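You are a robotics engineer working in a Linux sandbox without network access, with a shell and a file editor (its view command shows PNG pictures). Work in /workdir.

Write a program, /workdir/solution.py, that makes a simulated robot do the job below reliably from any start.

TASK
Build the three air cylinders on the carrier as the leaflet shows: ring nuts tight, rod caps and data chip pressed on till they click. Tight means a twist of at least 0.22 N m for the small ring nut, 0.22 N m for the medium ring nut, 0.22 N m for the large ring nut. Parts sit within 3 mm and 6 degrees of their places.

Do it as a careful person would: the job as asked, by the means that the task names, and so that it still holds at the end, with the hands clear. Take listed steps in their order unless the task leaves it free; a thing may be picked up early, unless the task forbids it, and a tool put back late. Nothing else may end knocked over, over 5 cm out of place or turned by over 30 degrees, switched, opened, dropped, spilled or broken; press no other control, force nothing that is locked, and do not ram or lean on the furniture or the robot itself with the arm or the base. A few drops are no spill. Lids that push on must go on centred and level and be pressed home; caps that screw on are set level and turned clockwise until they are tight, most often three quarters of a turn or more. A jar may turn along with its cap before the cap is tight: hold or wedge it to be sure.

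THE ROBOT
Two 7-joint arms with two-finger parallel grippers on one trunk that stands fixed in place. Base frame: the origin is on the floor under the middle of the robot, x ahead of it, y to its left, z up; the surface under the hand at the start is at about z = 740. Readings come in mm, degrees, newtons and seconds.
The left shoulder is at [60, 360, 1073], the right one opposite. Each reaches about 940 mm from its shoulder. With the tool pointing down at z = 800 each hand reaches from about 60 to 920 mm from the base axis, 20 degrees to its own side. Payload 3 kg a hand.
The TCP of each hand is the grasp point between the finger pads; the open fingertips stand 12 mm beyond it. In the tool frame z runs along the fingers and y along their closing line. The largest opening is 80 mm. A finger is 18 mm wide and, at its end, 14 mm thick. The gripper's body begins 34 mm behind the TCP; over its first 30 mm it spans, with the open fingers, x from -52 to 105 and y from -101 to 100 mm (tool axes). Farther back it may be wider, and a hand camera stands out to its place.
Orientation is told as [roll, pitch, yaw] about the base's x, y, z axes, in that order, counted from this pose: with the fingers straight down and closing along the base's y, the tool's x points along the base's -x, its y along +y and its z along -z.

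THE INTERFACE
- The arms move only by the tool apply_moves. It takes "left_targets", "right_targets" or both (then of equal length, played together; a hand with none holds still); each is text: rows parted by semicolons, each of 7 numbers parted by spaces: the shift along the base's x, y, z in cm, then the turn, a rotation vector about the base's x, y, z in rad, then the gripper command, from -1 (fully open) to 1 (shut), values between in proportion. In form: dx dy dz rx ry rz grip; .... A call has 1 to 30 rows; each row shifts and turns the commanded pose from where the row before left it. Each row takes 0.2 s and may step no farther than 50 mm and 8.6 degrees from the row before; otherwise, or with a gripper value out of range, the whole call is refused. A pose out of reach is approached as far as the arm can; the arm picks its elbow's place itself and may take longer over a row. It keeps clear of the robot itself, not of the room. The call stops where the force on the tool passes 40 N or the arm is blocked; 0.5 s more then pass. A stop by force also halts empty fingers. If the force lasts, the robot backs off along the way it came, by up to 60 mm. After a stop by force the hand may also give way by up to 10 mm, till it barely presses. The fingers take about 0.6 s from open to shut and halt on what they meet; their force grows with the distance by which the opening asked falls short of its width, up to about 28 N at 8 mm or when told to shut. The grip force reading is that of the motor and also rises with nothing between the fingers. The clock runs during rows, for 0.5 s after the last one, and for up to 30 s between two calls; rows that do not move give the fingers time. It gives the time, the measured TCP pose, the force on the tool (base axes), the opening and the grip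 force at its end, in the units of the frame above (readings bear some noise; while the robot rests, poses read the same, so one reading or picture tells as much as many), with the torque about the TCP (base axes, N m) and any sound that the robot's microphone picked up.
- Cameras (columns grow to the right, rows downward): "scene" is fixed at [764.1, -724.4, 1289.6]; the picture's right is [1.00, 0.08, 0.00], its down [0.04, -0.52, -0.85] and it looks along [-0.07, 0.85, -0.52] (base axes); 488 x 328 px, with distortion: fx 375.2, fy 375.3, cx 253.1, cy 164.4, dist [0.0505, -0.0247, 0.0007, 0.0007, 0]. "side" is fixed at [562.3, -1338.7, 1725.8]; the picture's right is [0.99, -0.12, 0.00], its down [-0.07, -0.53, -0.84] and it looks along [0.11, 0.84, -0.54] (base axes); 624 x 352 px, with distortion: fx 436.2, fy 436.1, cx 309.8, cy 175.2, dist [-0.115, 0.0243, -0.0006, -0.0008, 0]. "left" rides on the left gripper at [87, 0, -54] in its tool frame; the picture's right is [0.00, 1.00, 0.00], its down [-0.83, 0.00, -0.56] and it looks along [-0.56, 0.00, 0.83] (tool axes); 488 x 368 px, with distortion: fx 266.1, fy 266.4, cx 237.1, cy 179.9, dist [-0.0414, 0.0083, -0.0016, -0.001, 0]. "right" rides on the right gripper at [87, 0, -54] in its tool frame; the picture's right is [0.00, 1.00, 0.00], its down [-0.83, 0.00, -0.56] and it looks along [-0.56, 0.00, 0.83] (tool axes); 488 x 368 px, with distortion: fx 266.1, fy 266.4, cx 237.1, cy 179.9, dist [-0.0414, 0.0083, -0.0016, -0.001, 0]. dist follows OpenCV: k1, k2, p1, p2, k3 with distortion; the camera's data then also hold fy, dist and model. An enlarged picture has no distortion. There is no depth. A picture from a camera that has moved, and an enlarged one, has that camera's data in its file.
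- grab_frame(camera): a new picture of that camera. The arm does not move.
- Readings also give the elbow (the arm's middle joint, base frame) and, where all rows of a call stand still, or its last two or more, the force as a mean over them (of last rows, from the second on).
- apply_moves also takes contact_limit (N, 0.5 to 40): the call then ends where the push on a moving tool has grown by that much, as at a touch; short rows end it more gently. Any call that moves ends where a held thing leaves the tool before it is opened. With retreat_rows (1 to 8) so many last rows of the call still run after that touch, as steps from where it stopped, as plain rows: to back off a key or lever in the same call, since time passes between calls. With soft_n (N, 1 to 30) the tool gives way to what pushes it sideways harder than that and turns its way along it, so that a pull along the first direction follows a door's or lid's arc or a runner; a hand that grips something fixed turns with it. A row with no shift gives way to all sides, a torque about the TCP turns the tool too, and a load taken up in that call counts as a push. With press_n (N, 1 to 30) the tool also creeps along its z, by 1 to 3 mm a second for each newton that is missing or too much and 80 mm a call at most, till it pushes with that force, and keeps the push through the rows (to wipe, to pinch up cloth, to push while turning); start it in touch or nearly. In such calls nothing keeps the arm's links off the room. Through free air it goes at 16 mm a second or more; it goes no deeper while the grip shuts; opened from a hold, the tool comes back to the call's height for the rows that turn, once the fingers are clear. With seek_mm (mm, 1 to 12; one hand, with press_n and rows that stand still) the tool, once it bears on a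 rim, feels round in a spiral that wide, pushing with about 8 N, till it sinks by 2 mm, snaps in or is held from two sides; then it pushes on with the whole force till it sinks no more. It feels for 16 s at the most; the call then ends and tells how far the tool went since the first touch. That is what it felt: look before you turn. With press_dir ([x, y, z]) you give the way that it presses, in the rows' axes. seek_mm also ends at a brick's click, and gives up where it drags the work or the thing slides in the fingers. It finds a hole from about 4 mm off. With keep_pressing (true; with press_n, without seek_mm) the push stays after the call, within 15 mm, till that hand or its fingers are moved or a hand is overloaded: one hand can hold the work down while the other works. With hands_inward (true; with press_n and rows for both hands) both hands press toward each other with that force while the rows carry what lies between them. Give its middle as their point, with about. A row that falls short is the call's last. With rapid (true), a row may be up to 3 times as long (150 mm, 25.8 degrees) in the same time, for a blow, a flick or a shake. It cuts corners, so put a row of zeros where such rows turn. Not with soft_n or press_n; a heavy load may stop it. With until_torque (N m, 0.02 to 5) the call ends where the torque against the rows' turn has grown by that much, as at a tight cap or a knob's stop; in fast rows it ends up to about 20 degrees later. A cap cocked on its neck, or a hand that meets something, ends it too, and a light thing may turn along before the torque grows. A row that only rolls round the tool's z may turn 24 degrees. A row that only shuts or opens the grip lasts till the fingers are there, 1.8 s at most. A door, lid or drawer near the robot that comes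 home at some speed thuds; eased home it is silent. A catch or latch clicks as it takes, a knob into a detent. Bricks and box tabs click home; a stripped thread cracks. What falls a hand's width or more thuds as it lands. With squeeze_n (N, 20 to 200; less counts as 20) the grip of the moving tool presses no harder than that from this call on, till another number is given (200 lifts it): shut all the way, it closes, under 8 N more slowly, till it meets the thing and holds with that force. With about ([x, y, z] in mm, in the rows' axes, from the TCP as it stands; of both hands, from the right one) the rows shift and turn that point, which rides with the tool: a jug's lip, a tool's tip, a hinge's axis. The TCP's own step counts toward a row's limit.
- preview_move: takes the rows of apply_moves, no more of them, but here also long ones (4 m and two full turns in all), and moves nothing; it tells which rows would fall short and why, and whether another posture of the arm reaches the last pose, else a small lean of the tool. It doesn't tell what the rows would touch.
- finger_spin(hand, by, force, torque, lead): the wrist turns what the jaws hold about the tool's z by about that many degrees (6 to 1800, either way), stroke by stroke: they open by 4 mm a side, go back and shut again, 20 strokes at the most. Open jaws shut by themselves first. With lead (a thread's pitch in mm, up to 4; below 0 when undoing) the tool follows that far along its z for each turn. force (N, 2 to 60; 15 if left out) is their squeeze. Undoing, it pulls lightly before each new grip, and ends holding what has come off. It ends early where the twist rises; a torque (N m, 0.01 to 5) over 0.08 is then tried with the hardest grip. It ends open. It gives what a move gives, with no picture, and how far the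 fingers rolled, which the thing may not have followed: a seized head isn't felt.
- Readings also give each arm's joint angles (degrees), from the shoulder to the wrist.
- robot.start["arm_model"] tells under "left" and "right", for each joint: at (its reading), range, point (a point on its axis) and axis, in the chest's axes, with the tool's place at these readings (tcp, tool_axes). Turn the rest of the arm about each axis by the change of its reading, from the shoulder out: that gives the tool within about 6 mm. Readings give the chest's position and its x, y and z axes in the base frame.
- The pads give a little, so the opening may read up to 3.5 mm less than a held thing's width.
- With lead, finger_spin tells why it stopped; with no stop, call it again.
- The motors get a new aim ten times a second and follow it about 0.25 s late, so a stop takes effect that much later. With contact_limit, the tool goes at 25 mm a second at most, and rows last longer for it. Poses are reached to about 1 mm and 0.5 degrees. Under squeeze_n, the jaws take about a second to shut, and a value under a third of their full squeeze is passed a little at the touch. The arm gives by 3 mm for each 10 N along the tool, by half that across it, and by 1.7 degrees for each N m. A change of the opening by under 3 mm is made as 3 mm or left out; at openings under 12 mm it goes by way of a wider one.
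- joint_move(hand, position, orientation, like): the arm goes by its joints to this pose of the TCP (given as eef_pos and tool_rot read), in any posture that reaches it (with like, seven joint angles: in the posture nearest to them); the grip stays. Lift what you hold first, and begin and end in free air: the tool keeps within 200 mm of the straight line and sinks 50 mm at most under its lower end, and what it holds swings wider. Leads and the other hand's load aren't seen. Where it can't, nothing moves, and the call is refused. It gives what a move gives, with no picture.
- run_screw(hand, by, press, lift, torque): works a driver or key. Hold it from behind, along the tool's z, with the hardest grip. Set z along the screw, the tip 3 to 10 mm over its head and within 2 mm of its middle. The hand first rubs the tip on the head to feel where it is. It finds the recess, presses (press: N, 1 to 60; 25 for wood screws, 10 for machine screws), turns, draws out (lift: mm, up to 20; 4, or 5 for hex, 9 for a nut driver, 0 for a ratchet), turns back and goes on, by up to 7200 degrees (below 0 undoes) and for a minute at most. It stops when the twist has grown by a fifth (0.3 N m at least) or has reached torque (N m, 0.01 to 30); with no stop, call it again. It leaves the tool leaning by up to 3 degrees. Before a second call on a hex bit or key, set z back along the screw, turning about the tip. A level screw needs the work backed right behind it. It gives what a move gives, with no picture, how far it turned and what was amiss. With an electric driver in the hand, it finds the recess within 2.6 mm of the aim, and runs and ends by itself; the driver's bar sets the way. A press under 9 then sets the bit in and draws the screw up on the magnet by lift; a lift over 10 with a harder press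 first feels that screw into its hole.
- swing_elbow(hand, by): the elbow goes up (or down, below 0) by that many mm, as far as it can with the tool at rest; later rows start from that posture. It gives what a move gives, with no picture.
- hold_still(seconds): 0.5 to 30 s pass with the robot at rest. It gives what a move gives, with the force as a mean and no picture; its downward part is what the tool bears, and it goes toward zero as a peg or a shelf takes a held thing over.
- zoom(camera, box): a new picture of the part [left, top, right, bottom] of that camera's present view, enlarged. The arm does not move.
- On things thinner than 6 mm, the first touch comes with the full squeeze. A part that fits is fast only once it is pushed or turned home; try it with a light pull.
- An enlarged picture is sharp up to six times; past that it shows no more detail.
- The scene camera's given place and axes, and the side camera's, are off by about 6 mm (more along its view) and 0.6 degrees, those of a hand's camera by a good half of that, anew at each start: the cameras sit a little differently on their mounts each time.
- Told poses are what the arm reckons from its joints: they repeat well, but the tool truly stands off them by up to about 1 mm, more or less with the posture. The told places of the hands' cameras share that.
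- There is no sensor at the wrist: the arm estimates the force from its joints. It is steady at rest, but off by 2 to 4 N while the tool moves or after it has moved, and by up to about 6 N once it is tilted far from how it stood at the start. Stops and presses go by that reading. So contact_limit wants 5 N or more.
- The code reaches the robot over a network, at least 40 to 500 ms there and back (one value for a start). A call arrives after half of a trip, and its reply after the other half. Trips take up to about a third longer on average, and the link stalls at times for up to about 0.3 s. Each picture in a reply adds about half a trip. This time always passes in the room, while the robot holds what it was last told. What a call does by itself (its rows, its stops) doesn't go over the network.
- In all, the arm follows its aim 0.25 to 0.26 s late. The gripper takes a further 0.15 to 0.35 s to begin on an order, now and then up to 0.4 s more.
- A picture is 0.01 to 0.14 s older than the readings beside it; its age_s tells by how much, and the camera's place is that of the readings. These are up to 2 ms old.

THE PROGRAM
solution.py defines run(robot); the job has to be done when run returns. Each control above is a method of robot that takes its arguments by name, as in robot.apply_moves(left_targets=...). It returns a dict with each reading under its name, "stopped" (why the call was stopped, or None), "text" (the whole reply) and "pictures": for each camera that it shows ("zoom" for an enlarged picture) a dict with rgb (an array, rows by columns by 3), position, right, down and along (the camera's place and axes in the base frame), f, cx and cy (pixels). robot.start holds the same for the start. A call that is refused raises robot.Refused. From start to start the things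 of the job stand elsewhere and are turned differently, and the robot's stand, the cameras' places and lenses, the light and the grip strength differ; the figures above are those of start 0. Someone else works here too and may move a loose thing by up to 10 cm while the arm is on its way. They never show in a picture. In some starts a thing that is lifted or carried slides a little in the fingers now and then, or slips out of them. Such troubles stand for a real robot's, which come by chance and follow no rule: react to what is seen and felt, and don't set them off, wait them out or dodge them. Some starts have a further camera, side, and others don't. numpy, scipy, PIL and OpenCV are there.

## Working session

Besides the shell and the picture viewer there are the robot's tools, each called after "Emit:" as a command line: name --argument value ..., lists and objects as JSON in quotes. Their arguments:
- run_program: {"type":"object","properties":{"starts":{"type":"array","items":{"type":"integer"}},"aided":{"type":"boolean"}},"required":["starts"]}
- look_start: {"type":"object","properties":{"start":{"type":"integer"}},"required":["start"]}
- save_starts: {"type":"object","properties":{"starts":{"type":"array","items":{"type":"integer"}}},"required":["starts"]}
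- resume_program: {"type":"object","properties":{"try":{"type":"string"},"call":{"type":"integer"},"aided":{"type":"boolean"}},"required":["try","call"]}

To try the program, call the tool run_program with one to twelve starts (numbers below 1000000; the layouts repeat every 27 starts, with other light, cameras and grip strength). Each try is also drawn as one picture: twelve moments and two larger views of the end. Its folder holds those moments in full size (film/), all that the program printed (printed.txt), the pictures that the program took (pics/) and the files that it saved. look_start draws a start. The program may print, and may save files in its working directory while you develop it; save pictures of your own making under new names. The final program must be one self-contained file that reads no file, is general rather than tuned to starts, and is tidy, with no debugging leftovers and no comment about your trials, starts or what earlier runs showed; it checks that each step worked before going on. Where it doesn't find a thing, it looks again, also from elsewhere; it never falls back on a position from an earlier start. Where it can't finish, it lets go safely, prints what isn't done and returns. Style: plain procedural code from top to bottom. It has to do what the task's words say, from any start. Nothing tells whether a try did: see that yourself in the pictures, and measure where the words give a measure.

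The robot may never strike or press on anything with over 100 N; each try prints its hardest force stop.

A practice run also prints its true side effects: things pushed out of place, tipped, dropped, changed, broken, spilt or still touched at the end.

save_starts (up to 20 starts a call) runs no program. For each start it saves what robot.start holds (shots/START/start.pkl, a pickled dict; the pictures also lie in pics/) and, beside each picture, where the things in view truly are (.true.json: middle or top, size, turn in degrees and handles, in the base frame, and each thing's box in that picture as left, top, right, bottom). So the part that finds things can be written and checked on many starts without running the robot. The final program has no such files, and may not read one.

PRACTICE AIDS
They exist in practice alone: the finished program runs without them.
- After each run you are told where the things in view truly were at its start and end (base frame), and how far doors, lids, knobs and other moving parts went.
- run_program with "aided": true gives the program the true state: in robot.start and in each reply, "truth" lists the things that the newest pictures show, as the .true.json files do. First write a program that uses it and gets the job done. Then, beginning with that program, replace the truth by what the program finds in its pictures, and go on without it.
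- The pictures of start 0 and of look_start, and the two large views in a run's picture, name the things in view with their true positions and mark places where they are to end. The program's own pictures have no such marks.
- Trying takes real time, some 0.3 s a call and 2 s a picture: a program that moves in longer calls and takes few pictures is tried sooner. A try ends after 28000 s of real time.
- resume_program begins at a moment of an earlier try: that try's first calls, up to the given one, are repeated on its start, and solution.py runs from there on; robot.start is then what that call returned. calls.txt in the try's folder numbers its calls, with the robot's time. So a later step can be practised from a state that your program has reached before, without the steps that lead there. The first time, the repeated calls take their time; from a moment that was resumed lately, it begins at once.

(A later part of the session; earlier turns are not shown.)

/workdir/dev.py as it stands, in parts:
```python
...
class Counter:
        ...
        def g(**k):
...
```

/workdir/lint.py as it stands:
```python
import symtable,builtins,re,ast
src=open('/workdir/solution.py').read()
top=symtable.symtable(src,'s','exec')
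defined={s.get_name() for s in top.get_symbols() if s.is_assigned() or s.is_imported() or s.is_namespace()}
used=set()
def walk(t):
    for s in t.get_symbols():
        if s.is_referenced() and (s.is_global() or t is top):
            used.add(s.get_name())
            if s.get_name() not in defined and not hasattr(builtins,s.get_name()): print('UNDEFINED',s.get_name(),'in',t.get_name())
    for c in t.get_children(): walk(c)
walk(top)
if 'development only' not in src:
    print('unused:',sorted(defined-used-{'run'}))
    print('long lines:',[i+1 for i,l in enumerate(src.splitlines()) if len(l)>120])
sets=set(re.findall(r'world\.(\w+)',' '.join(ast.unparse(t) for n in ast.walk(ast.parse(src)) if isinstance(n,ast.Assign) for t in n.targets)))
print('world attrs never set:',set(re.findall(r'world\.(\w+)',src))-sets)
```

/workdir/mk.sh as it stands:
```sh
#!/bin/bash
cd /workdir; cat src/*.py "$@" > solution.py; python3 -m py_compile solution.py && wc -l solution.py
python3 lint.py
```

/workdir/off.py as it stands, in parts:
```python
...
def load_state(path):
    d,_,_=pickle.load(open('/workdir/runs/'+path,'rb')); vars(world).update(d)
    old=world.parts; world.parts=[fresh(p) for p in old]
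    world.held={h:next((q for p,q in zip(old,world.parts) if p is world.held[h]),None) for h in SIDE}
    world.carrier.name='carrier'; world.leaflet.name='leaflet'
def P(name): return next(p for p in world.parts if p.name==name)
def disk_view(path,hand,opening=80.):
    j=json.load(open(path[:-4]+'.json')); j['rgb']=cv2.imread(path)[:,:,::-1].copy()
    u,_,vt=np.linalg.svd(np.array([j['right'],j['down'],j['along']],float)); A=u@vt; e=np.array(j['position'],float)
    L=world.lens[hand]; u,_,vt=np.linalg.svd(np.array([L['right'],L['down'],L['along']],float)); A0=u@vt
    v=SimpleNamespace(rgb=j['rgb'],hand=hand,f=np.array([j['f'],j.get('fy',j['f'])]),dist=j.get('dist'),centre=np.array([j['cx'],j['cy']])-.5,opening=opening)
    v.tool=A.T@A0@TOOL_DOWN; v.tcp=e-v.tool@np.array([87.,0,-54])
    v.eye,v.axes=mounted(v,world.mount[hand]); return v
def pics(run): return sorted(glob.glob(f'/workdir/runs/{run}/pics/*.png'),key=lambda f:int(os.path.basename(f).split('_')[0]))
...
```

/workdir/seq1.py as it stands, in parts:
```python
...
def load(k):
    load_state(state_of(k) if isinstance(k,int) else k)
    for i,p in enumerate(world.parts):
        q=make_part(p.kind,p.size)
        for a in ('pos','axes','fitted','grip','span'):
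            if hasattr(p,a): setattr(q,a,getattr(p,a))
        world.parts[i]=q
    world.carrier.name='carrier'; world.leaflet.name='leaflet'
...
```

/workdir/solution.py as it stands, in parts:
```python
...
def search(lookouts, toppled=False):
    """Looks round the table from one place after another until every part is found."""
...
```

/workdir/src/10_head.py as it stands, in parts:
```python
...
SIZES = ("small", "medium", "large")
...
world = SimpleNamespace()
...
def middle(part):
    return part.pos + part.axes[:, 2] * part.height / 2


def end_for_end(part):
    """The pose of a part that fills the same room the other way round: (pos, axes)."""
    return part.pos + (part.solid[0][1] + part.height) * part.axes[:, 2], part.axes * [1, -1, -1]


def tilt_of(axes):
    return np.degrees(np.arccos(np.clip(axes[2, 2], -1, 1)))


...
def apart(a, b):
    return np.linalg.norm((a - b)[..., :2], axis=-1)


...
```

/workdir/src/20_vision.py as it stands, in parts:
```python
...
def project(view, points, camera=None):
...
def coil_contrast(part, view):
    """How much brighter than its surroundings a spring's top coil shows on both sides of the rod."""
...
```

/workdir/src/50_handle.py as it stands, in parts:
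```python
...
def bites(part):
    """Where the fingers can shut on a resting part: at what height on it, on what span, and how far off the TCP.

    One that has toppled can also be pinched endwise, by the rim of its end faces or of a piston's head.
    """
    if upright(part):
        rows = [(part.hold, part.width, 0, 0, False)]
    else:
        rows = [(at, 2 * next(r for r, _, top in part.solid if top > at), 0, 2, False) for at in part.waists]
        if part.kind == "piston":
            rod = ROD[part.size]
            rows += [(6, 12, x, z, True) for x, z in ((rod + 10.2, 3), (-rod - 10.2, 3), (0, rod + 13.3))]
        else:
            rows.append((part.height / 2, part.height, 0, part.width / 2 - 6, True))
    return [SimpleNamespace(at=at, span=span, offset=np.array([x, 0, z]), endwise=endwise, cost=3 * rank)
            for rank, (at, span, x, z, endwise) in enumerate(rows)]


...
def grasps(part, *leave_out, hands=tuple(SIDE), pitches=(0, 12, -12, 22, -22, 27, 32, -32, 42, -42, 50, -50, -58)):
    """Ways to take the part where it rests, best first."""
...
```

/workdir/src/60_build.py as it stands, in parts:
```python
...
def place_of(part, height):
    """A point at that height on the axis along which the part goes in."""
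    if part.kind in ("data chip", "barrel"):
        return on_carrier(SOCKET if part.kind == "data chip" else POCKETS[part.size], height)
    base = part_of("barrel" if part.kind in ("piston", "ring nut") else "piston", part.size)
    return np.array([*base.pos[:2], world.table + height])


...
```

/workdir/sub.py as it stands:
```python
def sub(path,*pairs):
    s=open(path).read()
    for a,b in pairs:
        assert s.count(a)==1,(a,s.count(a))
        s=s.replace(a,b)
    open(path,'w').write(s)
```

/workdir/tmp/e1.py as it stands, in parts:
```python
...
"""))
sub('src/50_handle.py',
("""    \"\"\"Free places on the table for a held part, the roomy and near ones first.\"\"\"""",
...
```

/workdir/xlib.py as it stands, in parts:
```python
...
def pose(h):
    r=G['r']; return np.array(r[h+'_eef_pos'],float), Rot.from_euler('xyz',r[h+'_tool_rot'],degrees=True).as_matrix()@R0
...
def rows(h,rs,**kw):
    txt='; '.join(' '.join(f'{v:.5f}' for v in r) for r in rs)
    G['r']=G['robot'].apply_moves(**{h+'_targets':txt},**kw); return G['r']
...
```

Emit:
run_program --starts '[1,8,11,13]' --aided true

```text
start 1: the program ran to its end; ended at 1591 s after 840 calls; force stops 0; side effects: none; picture: runs/041_start1/film.png
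truly, at the start (base frame, mm): small barrel middle [797.0, 371.0, 771.0], turned -75.0 degrees; small piston middle [610.0, -71.0, 788.0], turned -100.0 degrees; small spring middle [700.0, 429.0, 757.0], turned -96.0 degrees; small guide bush middle [600.0, 457.0, 751.0], turned -118.0 degrees; medium barrel middle [771.0, -36.0, 771.0], turned -98.0 degrees; medium piston middle [554.0, 277.0, 788.0], turned -56.0 degrees; medium spring middle [654.0, -66.0, 757.0], turned -61.0 degrees; medium guide bush middle [635.0, 366.0, 751.0], turned -66.0 degrees; large barrel middle [632.0, 37.0, 771.0], turned -83.0 degrees; large piston middle [721.0, 372.0, 788.0], turned -119.0 degrees; large spring middle [601.0, -178.0, 757.0], turned -119.0 degrees; large guide bush middle [830.0, 440.0, 751.0], turned -102.0 degrees; small ring nut middle [858.0, -120.0, 748.0], turned -54.0 degrees; small rod cap middle [553.0, -143.0, 748.0], turned -67.0 degrees; medium ring nut middle [602.0, 551.0, 748.0], turned -97.0 degrees; medium rod cap middle [813.0, -203.0, 748.0], turned -59.0 degrees
truly, at the end (base frame, mm): small barrel middle [766.0, 242.0, 783.0], turned -91.0 degrees; small piston middle [766.0, 242.0, 810.0], turned -59.0 degrees; small spring middle [766.0, 242.0, 791.0], turned -33.0 degrees; small guide bush middle [766.0, 242.0, 819.0], turned -131.0 degrees; medium barrel middle [766.0, 160.0, 783.0], turned -91.0 degrees; medium piston middle [766.0, 160.0, 810.0], turned -45.0 degrees; medium spring middle [767.0, 162.0, 791.0], turned -27.0 degrees; medium guide bush middle [766.0, 160.0, 819.0], turned -76.0 degrees; large barrel middle [766.0, 68.0, 783.0], turned -91.0 degrees; large piston middle [766.0, 68.0, 810.0], turned -114.0 degrees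; large spring middle [767.0, 69.0, 791.0], turned -80.0 degrees; large guide bush middle [766.0, 68.0, 819.0], turned -110.0 degrees; small ring nut middle [766.0, 242.0, 813.0], turned -32.0 degrees; small rod cap middle [766.0, 242.0, 858.0], turned -30.0 degrees; medium ring nut middle [766.0, 160.0, 813.0], turned -137.0 degrees; medium rod cap middle [767.0, 159.0, 859.0], turned -8.0 degrees
drops 14 cpu 203
stopped: FAIL data chip neither hand can get at the data chip

start 8: the program ran to its end; ended at 1421 s after 760 calls; force stops 0; side effects: none; picture: runs/041_start8/film.png
truly, at the start (base frame, mm): small barrel middle [783.0, 367.0, 771.0], turned -83.0 degrees; small piston middle [627.0, 59.0, 788.0], turned -53.0 degrees; small spring middle [681.0, 564.0, 757.0], turned -80.0 degrees; small guide bush middle [700.0, 486.0, 751.0], turned -96.0 degrees; medium barrel middle [826.0, -82.0, 771.0], turned -83.0 degrees; medium piston middle [647.0, 356.0, 788.0], turned -76.0 degrees; medium spring middle [755.0, -73.0, 757.0], turned -73.0 degrees; medium guide bush middle [719.0, 425.0, 751.0], turned -83.0 degrees; large barrel middle [682.0, -49.0, 771.0], turned -56.0 degrees; large piston middle [724.0, 353.0, 788.0], turned -100.0 degrees; large spring middle [612.0, -153.0, 757.0], turned -99.0 degrees; large guide bush middle [813.0, 434.0, 751.0], turned -92.0 degrees; small ring nut middle [789.0, -162.0, 748.0], turned -54.0 degrees; small rod cap middle [557.0, -261.0, 748.0], turned -74.0 degrees; medium ring nut middle [593.0, 562.0, 748.0], turned -51.0 degrees; medium rod cap middle [876.0, -239.0, 748.0], turned -122.0 degrees
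truly, at the end (base frame, mm): small barrel middle [766.0, 242.0, 783.0], turned 180.0 degrees; small piston middle [767.0, 242.0, 810.0], turned -27.0 degrees; small spring middle [767.0, 242.0, 791.0], turned -101.0 degrees; small guide bush middle [766.0, 242.0, 819.0], turned -67.0 degrees; medium barrel middle [766.0, 160.0, 783.0], turned 0.0 degrees; medium piston middle [766.0, 160.0, 810.0], turned -79.0 degrees; medium spring middle [768.0, 160.0, 791.0], turned 16.0 degrees; medium guide bush middle [766.0, 160.0, 819.0], turned -91.0 degrees; large barrel middle [766.0, 68.0, 783.0], turned 0.0 degrees; large piston middle [765.0, 68.0, 810.0], turned -103.0 degrees; large spring middle [765.0, 68.0, 791.0], turned -58.0 degrees; large guide bush middle [766.0, 68.0, 819.0], turned -97.0 degrees; small ring nut middle [766.0, 242.0, 824.0], turned -13.0 degrees; small rod cap middle [557.0, -261.0, 748.0], turned -74.0 degrees; medium ring nut middle [766.0, 160.0, 813.0], turned -94.0 degrees; medium rod cap middle [766.0, 160.0, 858.0], turned -74.0 degrees
drops 9 cpu 254
stopped: FAIL small ring nut the small ring nut is nowhere to be seen
stopped: FAIL large ring nut the large ring nut is nowhere to be seen

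start 11: the program ran to its end; ended at 1792 s after 808 calls; force stops 0; side effects: none; picture: runs/041_start11/film.png
truly, at the start (base frame, mm): small barrel middle [772.0, 342.0, 771.0], turned -108.0 degrees; small piston middle [714.0, -63.0, 788.0], turned -90.0 degrees; small spring middle [620.0, 485.0, 757.0], turned -70.0 degrees; small guide bush middle [634.0, 377.0, 751.0], turned -75.0 degrees; medium barrel middle [898.0, 63.0, 771.0], turned -75.0 degrees; medium piston middle [652.0, 316.0, 788.0], turned -94.0 degrees; medium spring middle [582.0, -24.0, 757.0], turned -94.0 degrees; medium guide bush middle [698.0, 459.0, 751.0], turned -58.0 degrees; large barrel middle [627.0, 34.0, 771.0], turned -109.0 degrees; large piston middle [706.0, 387.0, 788.0], turned -77.0 degrees; large spring middle [632.0, -70.0, 757.0], turned -104.0 degrees; large guide bush middle [881.0, 408.0, 751.0], turned -121.0 degrees; small ring nut middle [827.0, -159.0, 748.0], turned -112.0 degrees; small rod cap middle [646.0, -172.0, 748.0], turned -116.0 degrees; medium ring nut middle [740.0, 595.0, 748.0], turned -105.0 degrees; medium rod cap middle [885.0, -260.0, 748.0], turned -113.0 degrees
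truly, at the end (base frame, mm): small barrel middle [766.0, 242.0, 783.0], turned -91.0 degrees; small piston middle [766.0, 242.0, 810.0], turned -56.0 degrees; small spring middle [765.0, 242.0, 791.0], turned -85.0 degrees; small guide bush middle [766.0, 242.0, 819.0], turned -80.0 degrees; medium barrel middle [766.0, 160.0, 783.0], turned -1.0 degrees; medium piston middle [766.0, 160.0, 810.0], turned -106.0 degrees; medium spring middle [767.0, 160.0, 791.0], turned -62.0 degrees; medium guide bush middle [766.0, 160.0, 819.0], turned -71.0 degrees; large barrel middle [766.0, 68.0, 783.0], turned -91.0 degrees; large piston middle [766.0, 68.0, 810.0], turned -81.0 degrees; large spring middle [766.0, 67.0, 791.0], turned -70.0 degrees; large guide bush middle [766.0, 68.0, 819.0], turned -127.0 degrees; small ring nut middle [766.0, 242.0, 813.0], turned -85.0 degrees; small rod cap middle [763.0, 244.0, 862.0], turned -81.0 degrees; medium ring nut middle [766.0, 160.0, 813.0], turned -142.0 degrees; medium rod cap middle [722.0, 124.0, 760.0], turned -60.0 degrees
drops 13 cpu 234
stopped: FAIL small rod cap the small rod cap is nowhere to be seen
stopped: FAIL medium rod cap the small rod cap is nowhere to be seen

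start 13: the program ran to its end; ended at 1442 s after 866 calls; force stops 0; side effects: none; picture: runs/041_start13/film.png
truly, at the start (base frame, mm): small barrel middle [875.0, 377.0, 771.0], turned -76.0 degrees; small piston middle [739.0, -37.0, 788.0], turned -82.0 degrees; small spring middle [742.0, 560.0, 757.0], turned -54.0 degrees; small guide bush middle [647.0, 373.0, 751.0], turned -109.0 degrees; medium barrel middle [761.0, -91.0, 771.0], turned -90.0 degrees; medium piston middle [570.0, 313.0, 788.0], turned -112.0 degrees; medium spring middle [790.0, -163.0, 757.0], turned -97.0 degrees; medium guide bush middle [697.0, 481.0, 751.0], turned -64.0 degrees; large barrel middle [630.0, 6.0, 771.0], turned -63.0 degrees; large piston middle [752.0, 341.0, 788.0], turned -95.0 degrees; large spring middle [625.0, -78.0, 757.0], turned -94.0 degrees; large guide bush middle [831.0, 452.0, 751.0], turned -54.0 degrees; small ring nut middle [863.0, -49.0, 748.0], turned -91.0 degrees; small rod cap middle [557.0, -192.0, 748.0], turned -59.0 degrees; medium ring nut middle [631.0, 590.0, 748.0], turned -81.0 degrees; medium rod cap middle [844.0, -273.0, 748.0], turned -102.0 degrees
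truly, at the end (base frame, mm): small barrel middle [766.0, 242.0, 783.0], turned -90.0 degrees; small piston middle [766.0, 242.0, 810.0], turned -50.0 degrees; small spring middle [767.0, 242.0, 791.0], turned 9.0 degrees; small guide bush middle [767.0, 242.0, 819.0], turned -180.0 degrees; medium barrel middle [766.0, 160.0, 783.0], turned -91.0 degrees; medium piston middle [766.0, 160.0, 810.0], turned 53.0 degrees; medium guide bush middle [766.0, 160.0, 819.0], turned -83.0 degrees; large barrel middle [766.0, 68.0, 783.0], turned 0.0 degrees; large piston middle [766.0, 68.0, 810.0], turned -66.0 degrees; large spring middle [766.0, 68.0, 791.0], turned -58.0 degrees; large guide bush middle [766.0, 68.0, 819.0], turned -4.0 degrees; small ring nut middle [767.0, 242.0, 824.0], turned -66.0 degrees; small rod cap middle [557.0, -192.0, 748.0], turned -59.0 degrees; medium ring nut middle [768.0, 160.0, 824.0], turned -105.0 degrees; medium rod cap middle [844.0, -273.0, 748.0], turned -102.0 degrees; large ring nut middle [766.0, 68.0, 813.0], turned -66.0 degrees
drops 11 cpu 314
stopped: FAIL data chip neither hand can get at the data chip
stopped: FAIL small ring nut the small ring nut is nowhere to be seen
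stopped: FAIL medium ring nut the small ring nut is nowhere to be seen
```

```bash
cd /workdir && cp bak/solution_v4.py solution.py; cat > drops.py <<'EOF'
import sys,glob,re
for d in sys.argv[1:]:
  for f in sorted(glob.glob(f'runs/{d}*/log.txt')):
    print('==',f.split('/')[1],end=''); name=None
    for l in open(f).read().splitlines():
        if l.startswith('DROP'): print('\n'+re.sub(r' +',' ',re.sub(r'\.\d*','',l[5:])).replace(' row ',' ').replace(' of ','/'),end='')
        elif l.startswith('!!! LOST'): name=l[9:].split(' [')[0]; print(' L'+re.search(r'\] \[(\d+)\]',l)[1]+('' if name in globals().get('last','') else f'({name})'),end='')
        elif l.startswith('   T {'):
            t=eval(l[5:])
            if t['name']==name: print(' T',[int(v) for v in t['centre']],t['tilt'],end='')
        elif l.startswith('!!! FOUND'): print(' found',end='')
        elif l.startswith(('stopped','Traceback')) or 'afresh' in l: print('\n   ***',l[:110],end='')
        if l.startswith('DROP'): last=l
    print()
EOF
python3 drops.py 041
```

```text
== 041_start1
data chip 8/12 [721 201 770 ] L67 found
   *** stopped: FAIL data chip neither hand can get at the data chip
small barrel 7/12 [766 242 772] L94 T [768, 324, 757] 91 found L123 T [765, 350, 757] 91 found L156(large piston) T [721, 532, 755] 98 found L187 T [762, 382, 771] 0 found
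medium barrel 6/13 [761 159 795] L249 T [717, 159, 783] 0 found
large barrel 13/13 [766 69 773]
small piston 12/23 [716 196 813 ] L302 T [673, 151, 788] 0 found
medium piston 16/18 [766 160 827]
small spring 6/18 [701 295 843] L380 T [684, 367, 749] 90 found L415 T [707, 377, 749] 90 found L454 T [718, 361, 757] 0 found
medium spring 19/21 [766 160 871]
large spring 20/21 [765 68 870]
medium guide bush 20/20 [691 211 832] L529 T [673, 227, 751] 0 found
large guide bush 20/29 [764 67 871]
large ring nut 12/20 [756 62 881] L688 found
small rod cap 20/27 [766 242 870]
medium rod cap 20/22 [766 160 871]
== 041_start11
data chip 15/15 [721 201 770] L122(small barrel) T [828, 333, 771] 0 found
medium barrel 12/14 [765 160 770]
large barrel 5/12 [762 67 783 ] L191 T [680, 60, 777] 19 found
small piston 20/26 [765 241 825]
medium piston 10/26 [678 293 791] L260 T [661, 338, 788] 0 found
medium spring 20/21 [765 158 870]
small guide bush 14/16 [766 242 869]
large guide bush 15/27 [704 124 842 ] L403 T [675, 160, 751] 0 found
small ring nut 20/23 [765 242 870]
medium ring nut 20/31 [765 159 871]
small rod cap 20/28 [765 242 870] L584 T [763, 244, 862] 26
   *** stopped: FAIL small rod cap the small rod cap is nowhere to be seen
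medium rod cap 18/22 [765 158 870] L699 T [722, 124, 760] 0
   *** stopped: FAIL medium rod cap the small rod cap is nowhere to be seen
large rod cap 20/31 [765 68 870]
== 041_start13
data chip 9/11 [719 201 770 ]
   *** the data chip does not click on this way up; taking it afresh L82 found
   *** stopped: FAIL data chip neither hand can get at the data chip
small barrel 13/13 [766 241 772]
large barrel 15/16 [766 68 771]
small piston 20/24 [767 242 826]
medium piston 9/18 [738 181 843] L196 T [627, 227, 751] 97 found L235 T [605, 177, 788] 0 found
small spring 15/22 [766 244 884] L291 T [764, 282, 769] 0 found
small guide bush 13/17 [767 241 869] L398 T [714, 335, 753] 116 found L422 T [710, 364, 753] 115 found L452 T [717, 374, 751] 0 found
medium guide bush 20/27 [766 160 870]
large guide bush 10/29 [668 263 815] L501 T [689, 324, 751] 0 found
small ring nut 20/27 [766 242 869] L563 T [767, 242, 824] 12
   *** stopped: FAIL small ring nut the small ring nut is nowhere to be seen
medium ring nut 20/29 [766 160 870] L673 T [768, 160, 824] 19
   *** stopped: FAIL medium ring nut the small ring nut is nowhere to be seen
== 041_start8
data chip 6/8 [720 200 769]
small barrel 4/11 [766 245 784] L88 T [771, 357, 757] 91 found
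large barrel 13/15 [765 68 771]
medium spring 18/20 [685 74 806] L287 T [661, 29, 750] 90 found L315 T [632, 48, 757] 0 found
small guide bush 19/21 [766 241 869]
large guide bush 17/29 [706 131 854] L397 T [680, 168, 751] 0 found
small ring nut 20/27 [764 242 870] L455 T [766, 242, 824] 11
   *** stopped: FAIL small ring nut the small ring nut is nowhere to be seen
large ring nut 19/21 [766 68 870] L620
   *** stopped: FAIL large ring nut the large ring nut is nowhere to be seen
medium rod cap 20/22 [766 161 869 ]
```

```bash
cd /workdir && for s in 1 13; do awk '/DROP data chip/{f=1} f{print} /FAIL data chip/{exit}' runs/041_start$s/log.txt | grep -v "   T " | sed 's/j=\[[^]]*\]//g; s/M=\[[^]]*\]//g' | cut -c1-200; echo; done; awk '/DROP medium rod cap/{f=1} f{print} /state medium_rod_cap/{exit}' runs/041_start1/log.txt | sed 's/j=\[[^]]*\]//g; s/M=\[[^]]*\]//g' | cut -c1-220
```

```text
DROP data chip row 8 of 12 [721.23 201.65 770.4 ]
LETGO left tilt 0 wound 14 bend 42 [62] t=84.9 [721.6 202.  813.9   0.3  -0.2] F=[0.0, -0.7, -1.0]   w=27.8 gf=0.0 
   fit 4 data chip sup=0.00 pos=[720.76 202.05 755.89] d=[0.   0.   1.33] tilt=[0. 0.] yaw=0.3
   fit 5 data chip sup=0.00 pos=[720.76 202.05 754.55] d=[0. 0. 0.] tilt=[0. 0.] yaw=0.3
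   fit 6 data chip sup=0.00 pos=[720.76 202.05 753.22] d=[ 0.    0.   -1.33] tilt=[0. 0.] yaw=0.3
the data chip does not sit in its place; looking for it
!!! LOST data chip [720.76 202.05 754.55] [67] t=92.8 [721.6 201.5 890.4 -39.7   0. ] F=[-0.2, -1.5, 0.7]   w=27.8 gf=0.0  [67] t=92.8 [ 470.3 -499.1 1020.2    0.1   -0.1] F=[-0.8, 0.0, 0.4]   w=80.0 
== state lost67 at call 67
   ident [72] data chip at [765. 210. 749.] -> data chip 0.50 [764.09 210.55 749.05] tilt 0
   ident [75] data chip at [760. 205. 749.] -> data chip 1.00 [753.54 210.45 762.21] tilt 93
!! LOOKED ROUND [720.76 202.05 754.55]
!!! FOUND data chip [754.74 210.45 762.15] [-1.   -0.01  0.05]
   fit 7 data chip (held) sup=1.00 pos=[763.03 210.42 761.5 ] d=[-0.19 -0.09 -0.19] tilt=[-57.21  -0.6 ] yaw=118.1
!! LOOKED ROUND [763.23 210.52 761.69]
stopped: FAIL data chip neither hand can get at the data chip

DROP data chip row 9 of 11 [719.97 201.73 770.2 ]
LETGO left tilt 0 wound 14 bend 42 [61] t=74.9 [719.  201.5 812.9   0.1   0. ] F=[0.2, -0.1, -0.7]   w=28.3 gf=0.0 
   fit 4 data chip sup=0.34 pos=[721.02 201.55 754.59] d=[ 0.02 -0.3   0.34] tilt=[ 0. -0.] yaw=0.1
   fit 5 data chip sup=0.00 pos=[721.07 202.01 755.85] d=[0.07 0.16 1.6 ] tilt=[0. 0.] yaw=0.1
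   fit 6 data chip sup=0.65 pos=[721.46 201.94 756.85] d=[0.46 0.09 2.61] tilt=[0. 0.] yaw=0.1
   fit 7 data chip sup=0.46 pos=[721.17 202.17 752.24] d=[0.17 0.32 0.  ] tilt=[0. 0.] yaw=0.1
   fit 8 data chip sup=0.46 pos=[721.18 202.18 752.28] d=[0.01 0.01 0.04] tilt=[0. 0.] yaw=0.1
!  [70] stopped in row 6 (left hand): the force on the tool changed by as much as was asked; the commanded pose now li []
PRESSED (22, 30, 30) [74] t=96.9 [723.1 201.3 787.2   0.    0.5] F=[-0.5, 0.3, 20.4]   w=0.0 gf=28.1 
the data chip does not click on this way up; taking it afresh
   fit 9 data chip (held) sup=0.47 pos=[722.95 201.71 771.64] d=[ 1.78 -0.47  1.2 ] tilt=[-0.24  0.2 ] yaw=0.1
   fit 10 data chip sup=0.46 pos=[722.91 201.69 771.73] d=[-0.04 -0.02  0.08] tilt=[-0.24  0.2 ] yaw=0.1
   fit 11 large piston sup=0.84 pos=[752.63 340.78 740.24] d=[-0.49 -0.21  0.  ] tilt=[0. 0.] yaw=-169.5
!! LOOKED ROUND [721.17 202.17 770.44]
   fit 12 data chip (held) sup=0.24 pos=[722.92 202.15 771.62] d=[-0.03  0.45 -0.02] tilt=[-0.22  0.2 ] yaw=0.1
   fit 13 data chip sup=0.24 pos=[722.89 202.16 771.63] d=[-0.03  0.01  0.01] tilt=[-0.22  0.2 ] yaw=0.1
the data chip is not where it was; looking for it
!!! LOST data chip [722.95 201.71 771.64] [82] t=131.5 [722.2 202.  798.6  -3.1  22.3] F=[-0.4, -1.0, 1.3]   w=33.6 gf=0.1  [82] t=131.5 [ 470.5 -499.6 1019.5   -0.1    0.1] F=[0.6, 1.7, 0.0]   w=80.0
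== state lost82 at call 82
   fit 14 large piston sup=0.85 pos=[752.52 341.06 740.24] d=[-0.11  0.28  0.  ] tilt=[-0.  0.] yaw=-169.5
   ident [89] data chip at [730. 202. 749.] -> data chip 0.50 [730.86 202.29 749.17] tilt 90
   ident [90] data chip at [645. -72. 749.] -> data chip 0.49 [646.38 -74.04 749.17] tilt 90
   ident [91] data chip at [840. 550. 749.] -> data chip 0.00 [843.   554.5  748.74] tilt 0
   ident [94] data chip at [730. 195. 749.] -> data chip 1.00 [722.11 201.67 764.11] tilt 26
!! LOOKED ROUND [722.95 201.71 771.64]
!!! FOUND data chip [722.53 201.35 765.19] [-0.35  0.27 -0.9 ]
   fit 15 data chip (held) sup=1.00 pos=[725.02 199.04 772.6 ] d=[-0.52 -0.05 -0.21] tilt=[-20.    15.61] yaw=-31.5
   fit 16 large piston sup=0.82 pos=[752.69 340.85 740.25] d=[ 0.17 -0.21  0.  ] tilt=[-0.  0.] yaw=-169.5
!! LOOKED ROUND [725.54 199.09 772.81]
stopped: FAIL data chip neither hand can get at the data chip

DROP medium rod cap row 20 of 22 [766.58 160.44 871.07]
LETGO left tilt 0 wound 16 bend 59 [796] t=1524.7 [766.4 160.4 911.2   0.3  -0.1] F=[-0.6, -2.2, 0.0]   w=29.9 gf=0.2 
   fit 233 medium rod cap sup=0.91 pos=[766.36 159.16 850.2 ] d=[-0.   -0.94 -1.36] tilt=[-0. -0.] yaw=0.3
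   fit 234 medium rod cap sup=0.96 pos=[766.95 159.11 849.55] d=[ 0.6  -0.99  0.  ] tilt=[ 0. -0.] yaw=0.3
!  [801] None ['heard: snap']
PRESSED (22, 30, 30) [803] t=1533.5 [768.2 160.  879.3   0.2  -0. ] F=[-2.2, -1.9, 13.8]   w=0.0 gf=21.8 
   fit 235 medium rod cap sup=1.00 pos=[766.8  159.19 850.33] d=[ 0.44 -0.92  0.78] tilt=[ 0. -0.] yaw=0.3
   fit 236 medium rod cap sup=0.99 pos=[767.72 159.16 849.55] d=[ 1.36 -0.94  0.  ] tilt=[-0. -0.] yaw=0.3
== state medium_rod_cap at call 807
```

```bash
cd /workdir && cat > slips.py <<'EOF'
import glob,re,numpy as np
for f in sorted(glob.glob('runs/0[2-4]*/log.txt')):
    L=open(f).read().splitlines()
    for i,l in enumerate(L):
        if 'left the tool' in l and l.startswith('!  ['):
            pk=next((x for x in L[i::-1] if x.startswith('PICKED')),None)
            lost=next((x for x in L[i+1:i+4] if x.startswith('!!! LOST')),None)
            if not pk: continue
            m=re.search(r'\[(\d+)\] t=([\d.]+) \[([^\]]*)\]',pk); p0=np.array(m[3].split()[:3],float)
            name=' '.join(pk.split(' room')[0].split()[1:])
            if lost:
                n=re.search(r'\[(\d+)\] t=([\d.]+) \[([^\]]*)\]',lost) if 'left' in name else list(re.finditer(r'\[(\d+)\] t=([\d.]+) \[([^\]]*)\]',lost))[-1]
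                p1=np.array(n[3].split()[:3],float)
                print(f[5:-8].ljust(12),name.ljust(24),re.search(r'row \d+',l)[0].ljust(7),'call+',int(n[1])-int(m[1]),f'dt {float(n[2])-float(m[2]):.1f} dxy {np.linalg.norm((p1-p0)[:2]):.0f} dz {p1[2]-p0[2]:.0f}',p1.round())
            else: print(f[5:-8].ljust(12),name.ljust(24),l[:50],'(no search)')
EOF
python3 slips.py
```

```text
027_start3   left small barrel        !  [64] stopped in row 4 (left hand): the held thi (no search)
027_start3   left small barrel        !  [81] stopped in row 5 (left hand): the held thi (no search)
028_start16  left large guide bush    row 4   call+ 1 dt 2.4 dxy 1 dz 84 [757. 374. 862.]
028_start17  left medium barrel       row 22  call+ 2 dt 5.4 dxy 286 dz 44 [609. 138. 852.]
028_start21  left large guide bush    row 11  call+ 1 dt 3.3 dxy 145 dz 136 [780. 232. 914.]
028_start22  left small piston        row 12  call+ 1 dt 3.6 dxy 189 dz 90 [669. 121. 933.]
028_start23  right small ring nut     !  [343] stopped in row 5 (left hand): the held th (no search)
028_start3   right medium barrel      row 18  call+ 2 dt 6.0 dxy 233 dz 11 [605.  75. 819.]
031_start15  left medium rod cap      row 5   call+ 41 dt 90.4 dxy 3 dz -0 [630. 165. 772.]
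031_start23  left small guide bush    row 6   call+ 1 dt 2.1 dxy 72 dz 20 [634. 385. 798.]
031_start23  right small ring nut     row 8   call+ 2 dt 2.9 dxy 121 dz 18 [ 678. -171.  792.]
031_start23  right small ring nut     row 7   call+ 2 dt 2.4 dxy 85 dz 11 [ 622. -174.  787.]
031_start24  left medium guide bush   row 6   call+ 1 dt 2.2 dxy 89 dz 12 [619. 316. 790.]
031_start24  left medium guide bush   row 9   call+ 1 dt 2.8 dxy 129 dz 18 [649. 239. 797.]
031_start24  left large ring nut      row 8   call+ 1 dt 2.5 dxy 61 dz 92 [676.  71. 868.]
031_start25  left small piston        row 7   call+ 1 dt 2.5 dxy 79 dz 42 [678. 210. 885.]
031_start25  left small rod cap       row 20  call+ 1 dt 5.6 dxy 368 dz 57 [680. 138. 830.]
031_start3   left medium piston       row 8   call+ 1 dt 3.3 dxy 98 dz 36 [664. 212. 879.]
036_start30  left small barrel        row 5   call+ 2 dt 3.0 dxy 50 dz 35 [866. 392. 845.]
036_start30  left small guide bush    row 5   call+ 18 dt 30.2 dxy 65 dz -0 [712. 462. 779.]
036_start30  left medium ring nut     row 7   call+ 1 dt 3.0 dxy 102 dz 12 [636. 487. 789.]
036_start35  left medium barrel       row 6   call+ 1 dt 2.8 dxy 54 dz 68 [606. -31. 880.]
036_start35  left large ring nut      row 6   call+ 1 dt 2.2 dxy 72 dz 12 [626. -82. 788.]
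036_start39  left medium guide bush   row 5   call+ 19 dt 30.0 dxy 98 dz 0 [848. 465. 778.]
036_start39  left medium ring nut     row 8   call+ 1 dt 2.3 dxy 64 dz 102 [686. 161. 878.]
036_start39  left small rod cap       row 16  call+ 1 dt 4.3 dxy 261 dz 73 [697. 154. 844.]
038_start50  left medium spring       row 7   call+ 1 dt 2.9 dxy 105 dz 12 [634.  59. 799.]
038_start50  left small guide bush    row 3   call+ 1 dt 2.0 dxy 26 dz 12 [637. 432. 790.]
038_start50  left large guide bush    row 22  call+ 1 dt 6.4 dxy 328 dz 101 [715. 115. 879.]
038_start50  left large rod cap       row 22  call+ 1 dt 6.3 dxy 365 dz 65 [682. 173. 837.]
040_start12  left small barrel        row 5   call+ 1 dt 2.8 dxy 49 dz 20 [805. 343. 833.]
040_start12  left large barrel        row 5   call+ 1 dt 2.9 dxy 5 dz 76 [566. -15. 888.]
040_start5   left medium barrel       row 6   call+ 1 dt 2.1 dxy 57 dz 15 [628. 100. 828.]
040_start5   left large piston        row 14  call+ 1 dt 3.9 dxy 224 dz 14 [637. 164. 859.]
040_start5   left medium guide bush   row 15  call+ 1 dt 4.4 dxy 231 dz 36 [650. 247. 814.]
041_start1   left small barrel        row 5   call+ 2 dt 3.7 dxy 3 dz 48 [764. 332. 821.]
041_start1   left large piston        row 11  call+ 2 dt 4.0 dxy 114 dz 24 [733. 485. 867.]
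041_start1   left medium guide bush   row 12  call+ 1 dt 3.5 dxy 165 dz 78 [691. 212. 856.]
041_start8   left medium spring       row 10  call+ 1 dt 3.3 dxy 150 dz 52 [686.  75. 841.]
```

```bash
cd /workdir && cat > tmp/e3.py <<'EOF'
from sub import sub
sub('src/50_handle.py',
("""            rows.append((part.height / 2, part.height, 0, part.width / 2 - 6, True))
""","""            rows += [(part.height / 2, part.height, 0, part.width / 2 + z, True) for z in (-6, 5)]
"""))
EOF
python3 tmp/e3.py; cat > g52.py <<'EOF'
exec(open('off.py').read())
for run in ('041_start1','040_start12','041_start13'):
    f=sorted(glob.glob(f'runs/{run}/state_fail*.pkl'),key=lambda f:int(f.split('fail')[1][:-4]))[0]
    load_state(f[5:]); p=P('data chip')
    for flip in (0,1):
        if flip: p.pos,p.axes=end_for_end(p)
        w=grasps(p); print(run,middle(p),round(tilt_of(p.axes)),[(g.hand,round(g.room,1),g.bite.offset[2],g.bite.endwise,g.pose[3:].round().tolist()) for g in w[:2]])
EOF
python3 g52.py
```

```text
041_start1 [754.55 210.34 761.95] 87 [('left', np.float64(2.8), np.float64(14.0), True, [-89.0, 0.0]), ('left', np.float64(2.8), np.float64(14.0), True, [-89.0, 0.0])]
041_start1 [753.35 210.32 762.01] 93 [('left', np.float64(2.9), np.float64(14.0), True, [-89.0, 0.0]), ('left', np.float64(2.9), np.float64(14.0), True, [-89.0, 0.0])]
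040_start12 [772.77 243.35 761.67] 92 [('left', np.float64(2.9), np.float64(14.0), True, [-86.0, 0.0]), ('left', np.float64(2.9), np.float64(14.0), True, [-86.0, 0.0])]
040_start12 [773.97 243.43 761.62] 88 [('left', np.float64(2.9), np.float64(14.0), True, [-86.0, 0.0]), ('left', np.float64(2.9), np.float64(14.0), True, [-86.0, 0.0])]
041_start13 [722.05 201.35 764.98] 154 []
041_start13 [721.64 201.68 763.91] 26 [('left', np.float64(2.0), np.int64(0), False, [-203.0, -22.0]), ('left', np.float64(2.0), np.int64(0), False, [-23.0, 22.0])]
```

```bash
cd /workdir && cat > sp4.py <<'EOF'
exec(open('off.py').read())
load_state('036_start29/state_large_spring.pkl')
for run in [os.path.basename(d) for a in sys.argv[1:] for d in sorted(glob.glob(f'runs/{a}*'))]:
    out=[]
    if os.path.exists(f'runs/{run}/state_large_spring.pkl'): load_state(f'{run}/state_large_spring.pkl')
    for s in SIZES:
        sp=P(f'{s} spring'); sp.pos=place_of(sp,34); sp.axes=np.eye(3); row=[]
        for f in pics(run):
            if not f.endswith('zoom.png'): continue
            j=json.load(open(f[:-4]+'.json')); e=np.array(j['position'])
            if abs(apart(e,sp.pos)-87)>9: continue
            v=disk_view(f,'left')
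            if apart(v.tcp,sp.pos)<9 and np.linalg.norm(project(v,middle(sp))-[243.5,183.5])<25: row.append(f'{v.tcp[2]-world.table:.0f}:{coil_contrast(sp,v):.2f}')
        out.append(' '.join(row))
    print(run,' | '.join(out))
EOF
python3 sp4.py 041
```

```text
041_start1 111:-0.00 150:-0.00 150:-0.00 88:-0.01 90:-0.04 90:-0.01 131:0.52 | 134:-0.00 149:-0.01 150:-0.00 88:-0.02 89:0.00 89:0.01 198:-0.02 189:1.37 | 112:-0.03 112:-0.03 185:0.81
041_start11 91:-0.05 91:-0.07 196:0.00 129:0.61 | 108:0.02 108:0.01 187:1.42 | 121:-0.00 150:-0.01 150:-0.01 88:-0.03 90:-0.02 90:-0.02 130:0.73
041_start13 111:-0.01 111:-0.01 196:0.01 200:-0.01 200:-0.00 199:-0.02 130:0.58 | 89:-0.01 91:-0.00 91:0.01 131:0.94 | 110:-0.01 110:-0.01 131:0.62
041_start8 122:-0.00 150:-0.00 150:-0.00 89:-0.01 91:-0.01 91:-0.01 129:0.82 | 87:-0.02 90:-0.00 90:0.00 128:1.25 | 109:-0.02 109:-0.01 130:0.80
```

```bash
cd /workdir && ./mk.sh && diff <(sed -n '/^def press_home/,/^def begin/p' bak/solution_v4.py) <(sed -n '/^def press_home/,/^def begin/p' solution.py) | head -150; md5sum solution.py; rm -rf bak/src_v5; cp -r src bak/src_v5; cp solution.py bak/solution_v5.py
```

```text
1895 solution.py
unused: []
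long lines: []
world attrs never set: set()
9c9
<         check_fitted(part, 4.5)
---
>         check_fitted(part, 4)
15a16,18
>     if not clicked() and part.kind == "data chip":
>         (part.pos, part.axes), part.fitted = end_for_end(part), False
>         raise Stuck("the data chip does not click on this way up")
53a57,58
>     if world.held["left"] is None:
>         check_fitted(part, 4)
71,73c76,92
< def check_fitted(part, within=2.5):
<     """Looks whether a released part sits in its place, if need be from other sides."""
<     seat, first = SEAT[part.kind], aim_of("left")
---
> def in_place(part, proud):
>     """Looks whether a part sits in its place, or at most that much above it."""
>     expected = SEAT[part.kind] + proud / 2
>     settle(part, expected)
>     if part.kind == "spring":
>         return coil_contrast(part, close_up("left", part, 6)) > .13
>     height = height_of(part)
>     if height is None or abs(height - expected) > 2.5 + proud / 2:
>         return False
>     settle(part, SEAT[part.kind])
>     spot_part("left", part, .8)
>     return True
> 
> 
> def check_fitted(part, proud=0.0):
>     """Makes sure of a released part's place, if need be from other sides."""
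>     above = over_place(part, max(aim_of("left")[2] - world.table, 150))
76,80c95,96
<             travel("left", np.array([*first[:2], world.table + 150, swing, 0]))
<         settle(part, seat)
<         height = height_of(part)
<         if height is not None and abs(height - seat) < within:
<             spot_part("left", part, .8)
---
>             travel("left", above + [0, 0, 0, swing, 0])
>         if in_place(part, proud):
85,93d100
< def check_dropped(part):
<     """Looks that a released spring has left the fingers and sunk into its barrel."""
<     for height in (DEPTH[part.kind][0], foot_of(part)[2]):
<         settle(part, height)
<         if height_of(part) is not None:
<             raise Lost(part, "has not sunk into its barrel")
<     settle(part, SEAT[part.kind])
< 
< 
95c102
<     """Takes a part from the table and fits it."""
---
>     """Takes a part from the table and fits it; one that slips out over its place may have fallen into it."""
101c108
<         if apart(part.pos, place_of(part, 0)) > 3 or part.pos[2] > world.table + GATES[part.kind][0]:
---
>         if apart(part.pos, place_of(part, 0)) > 20:
103c110
<         set_fingers("left", part.span + 10)
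---
>         let_go("left", part, 22)
108c115
<     else:
---
>     elif world.held["left"] is not None:
110,113c117
<     if part.kind == "spring":
<         check_dropped(part)
<     else:
<         check_fitted(part)
---
>     check_fitted(part)
dec65da3fa5559d61bd8169b99c43c06  solution.py
```

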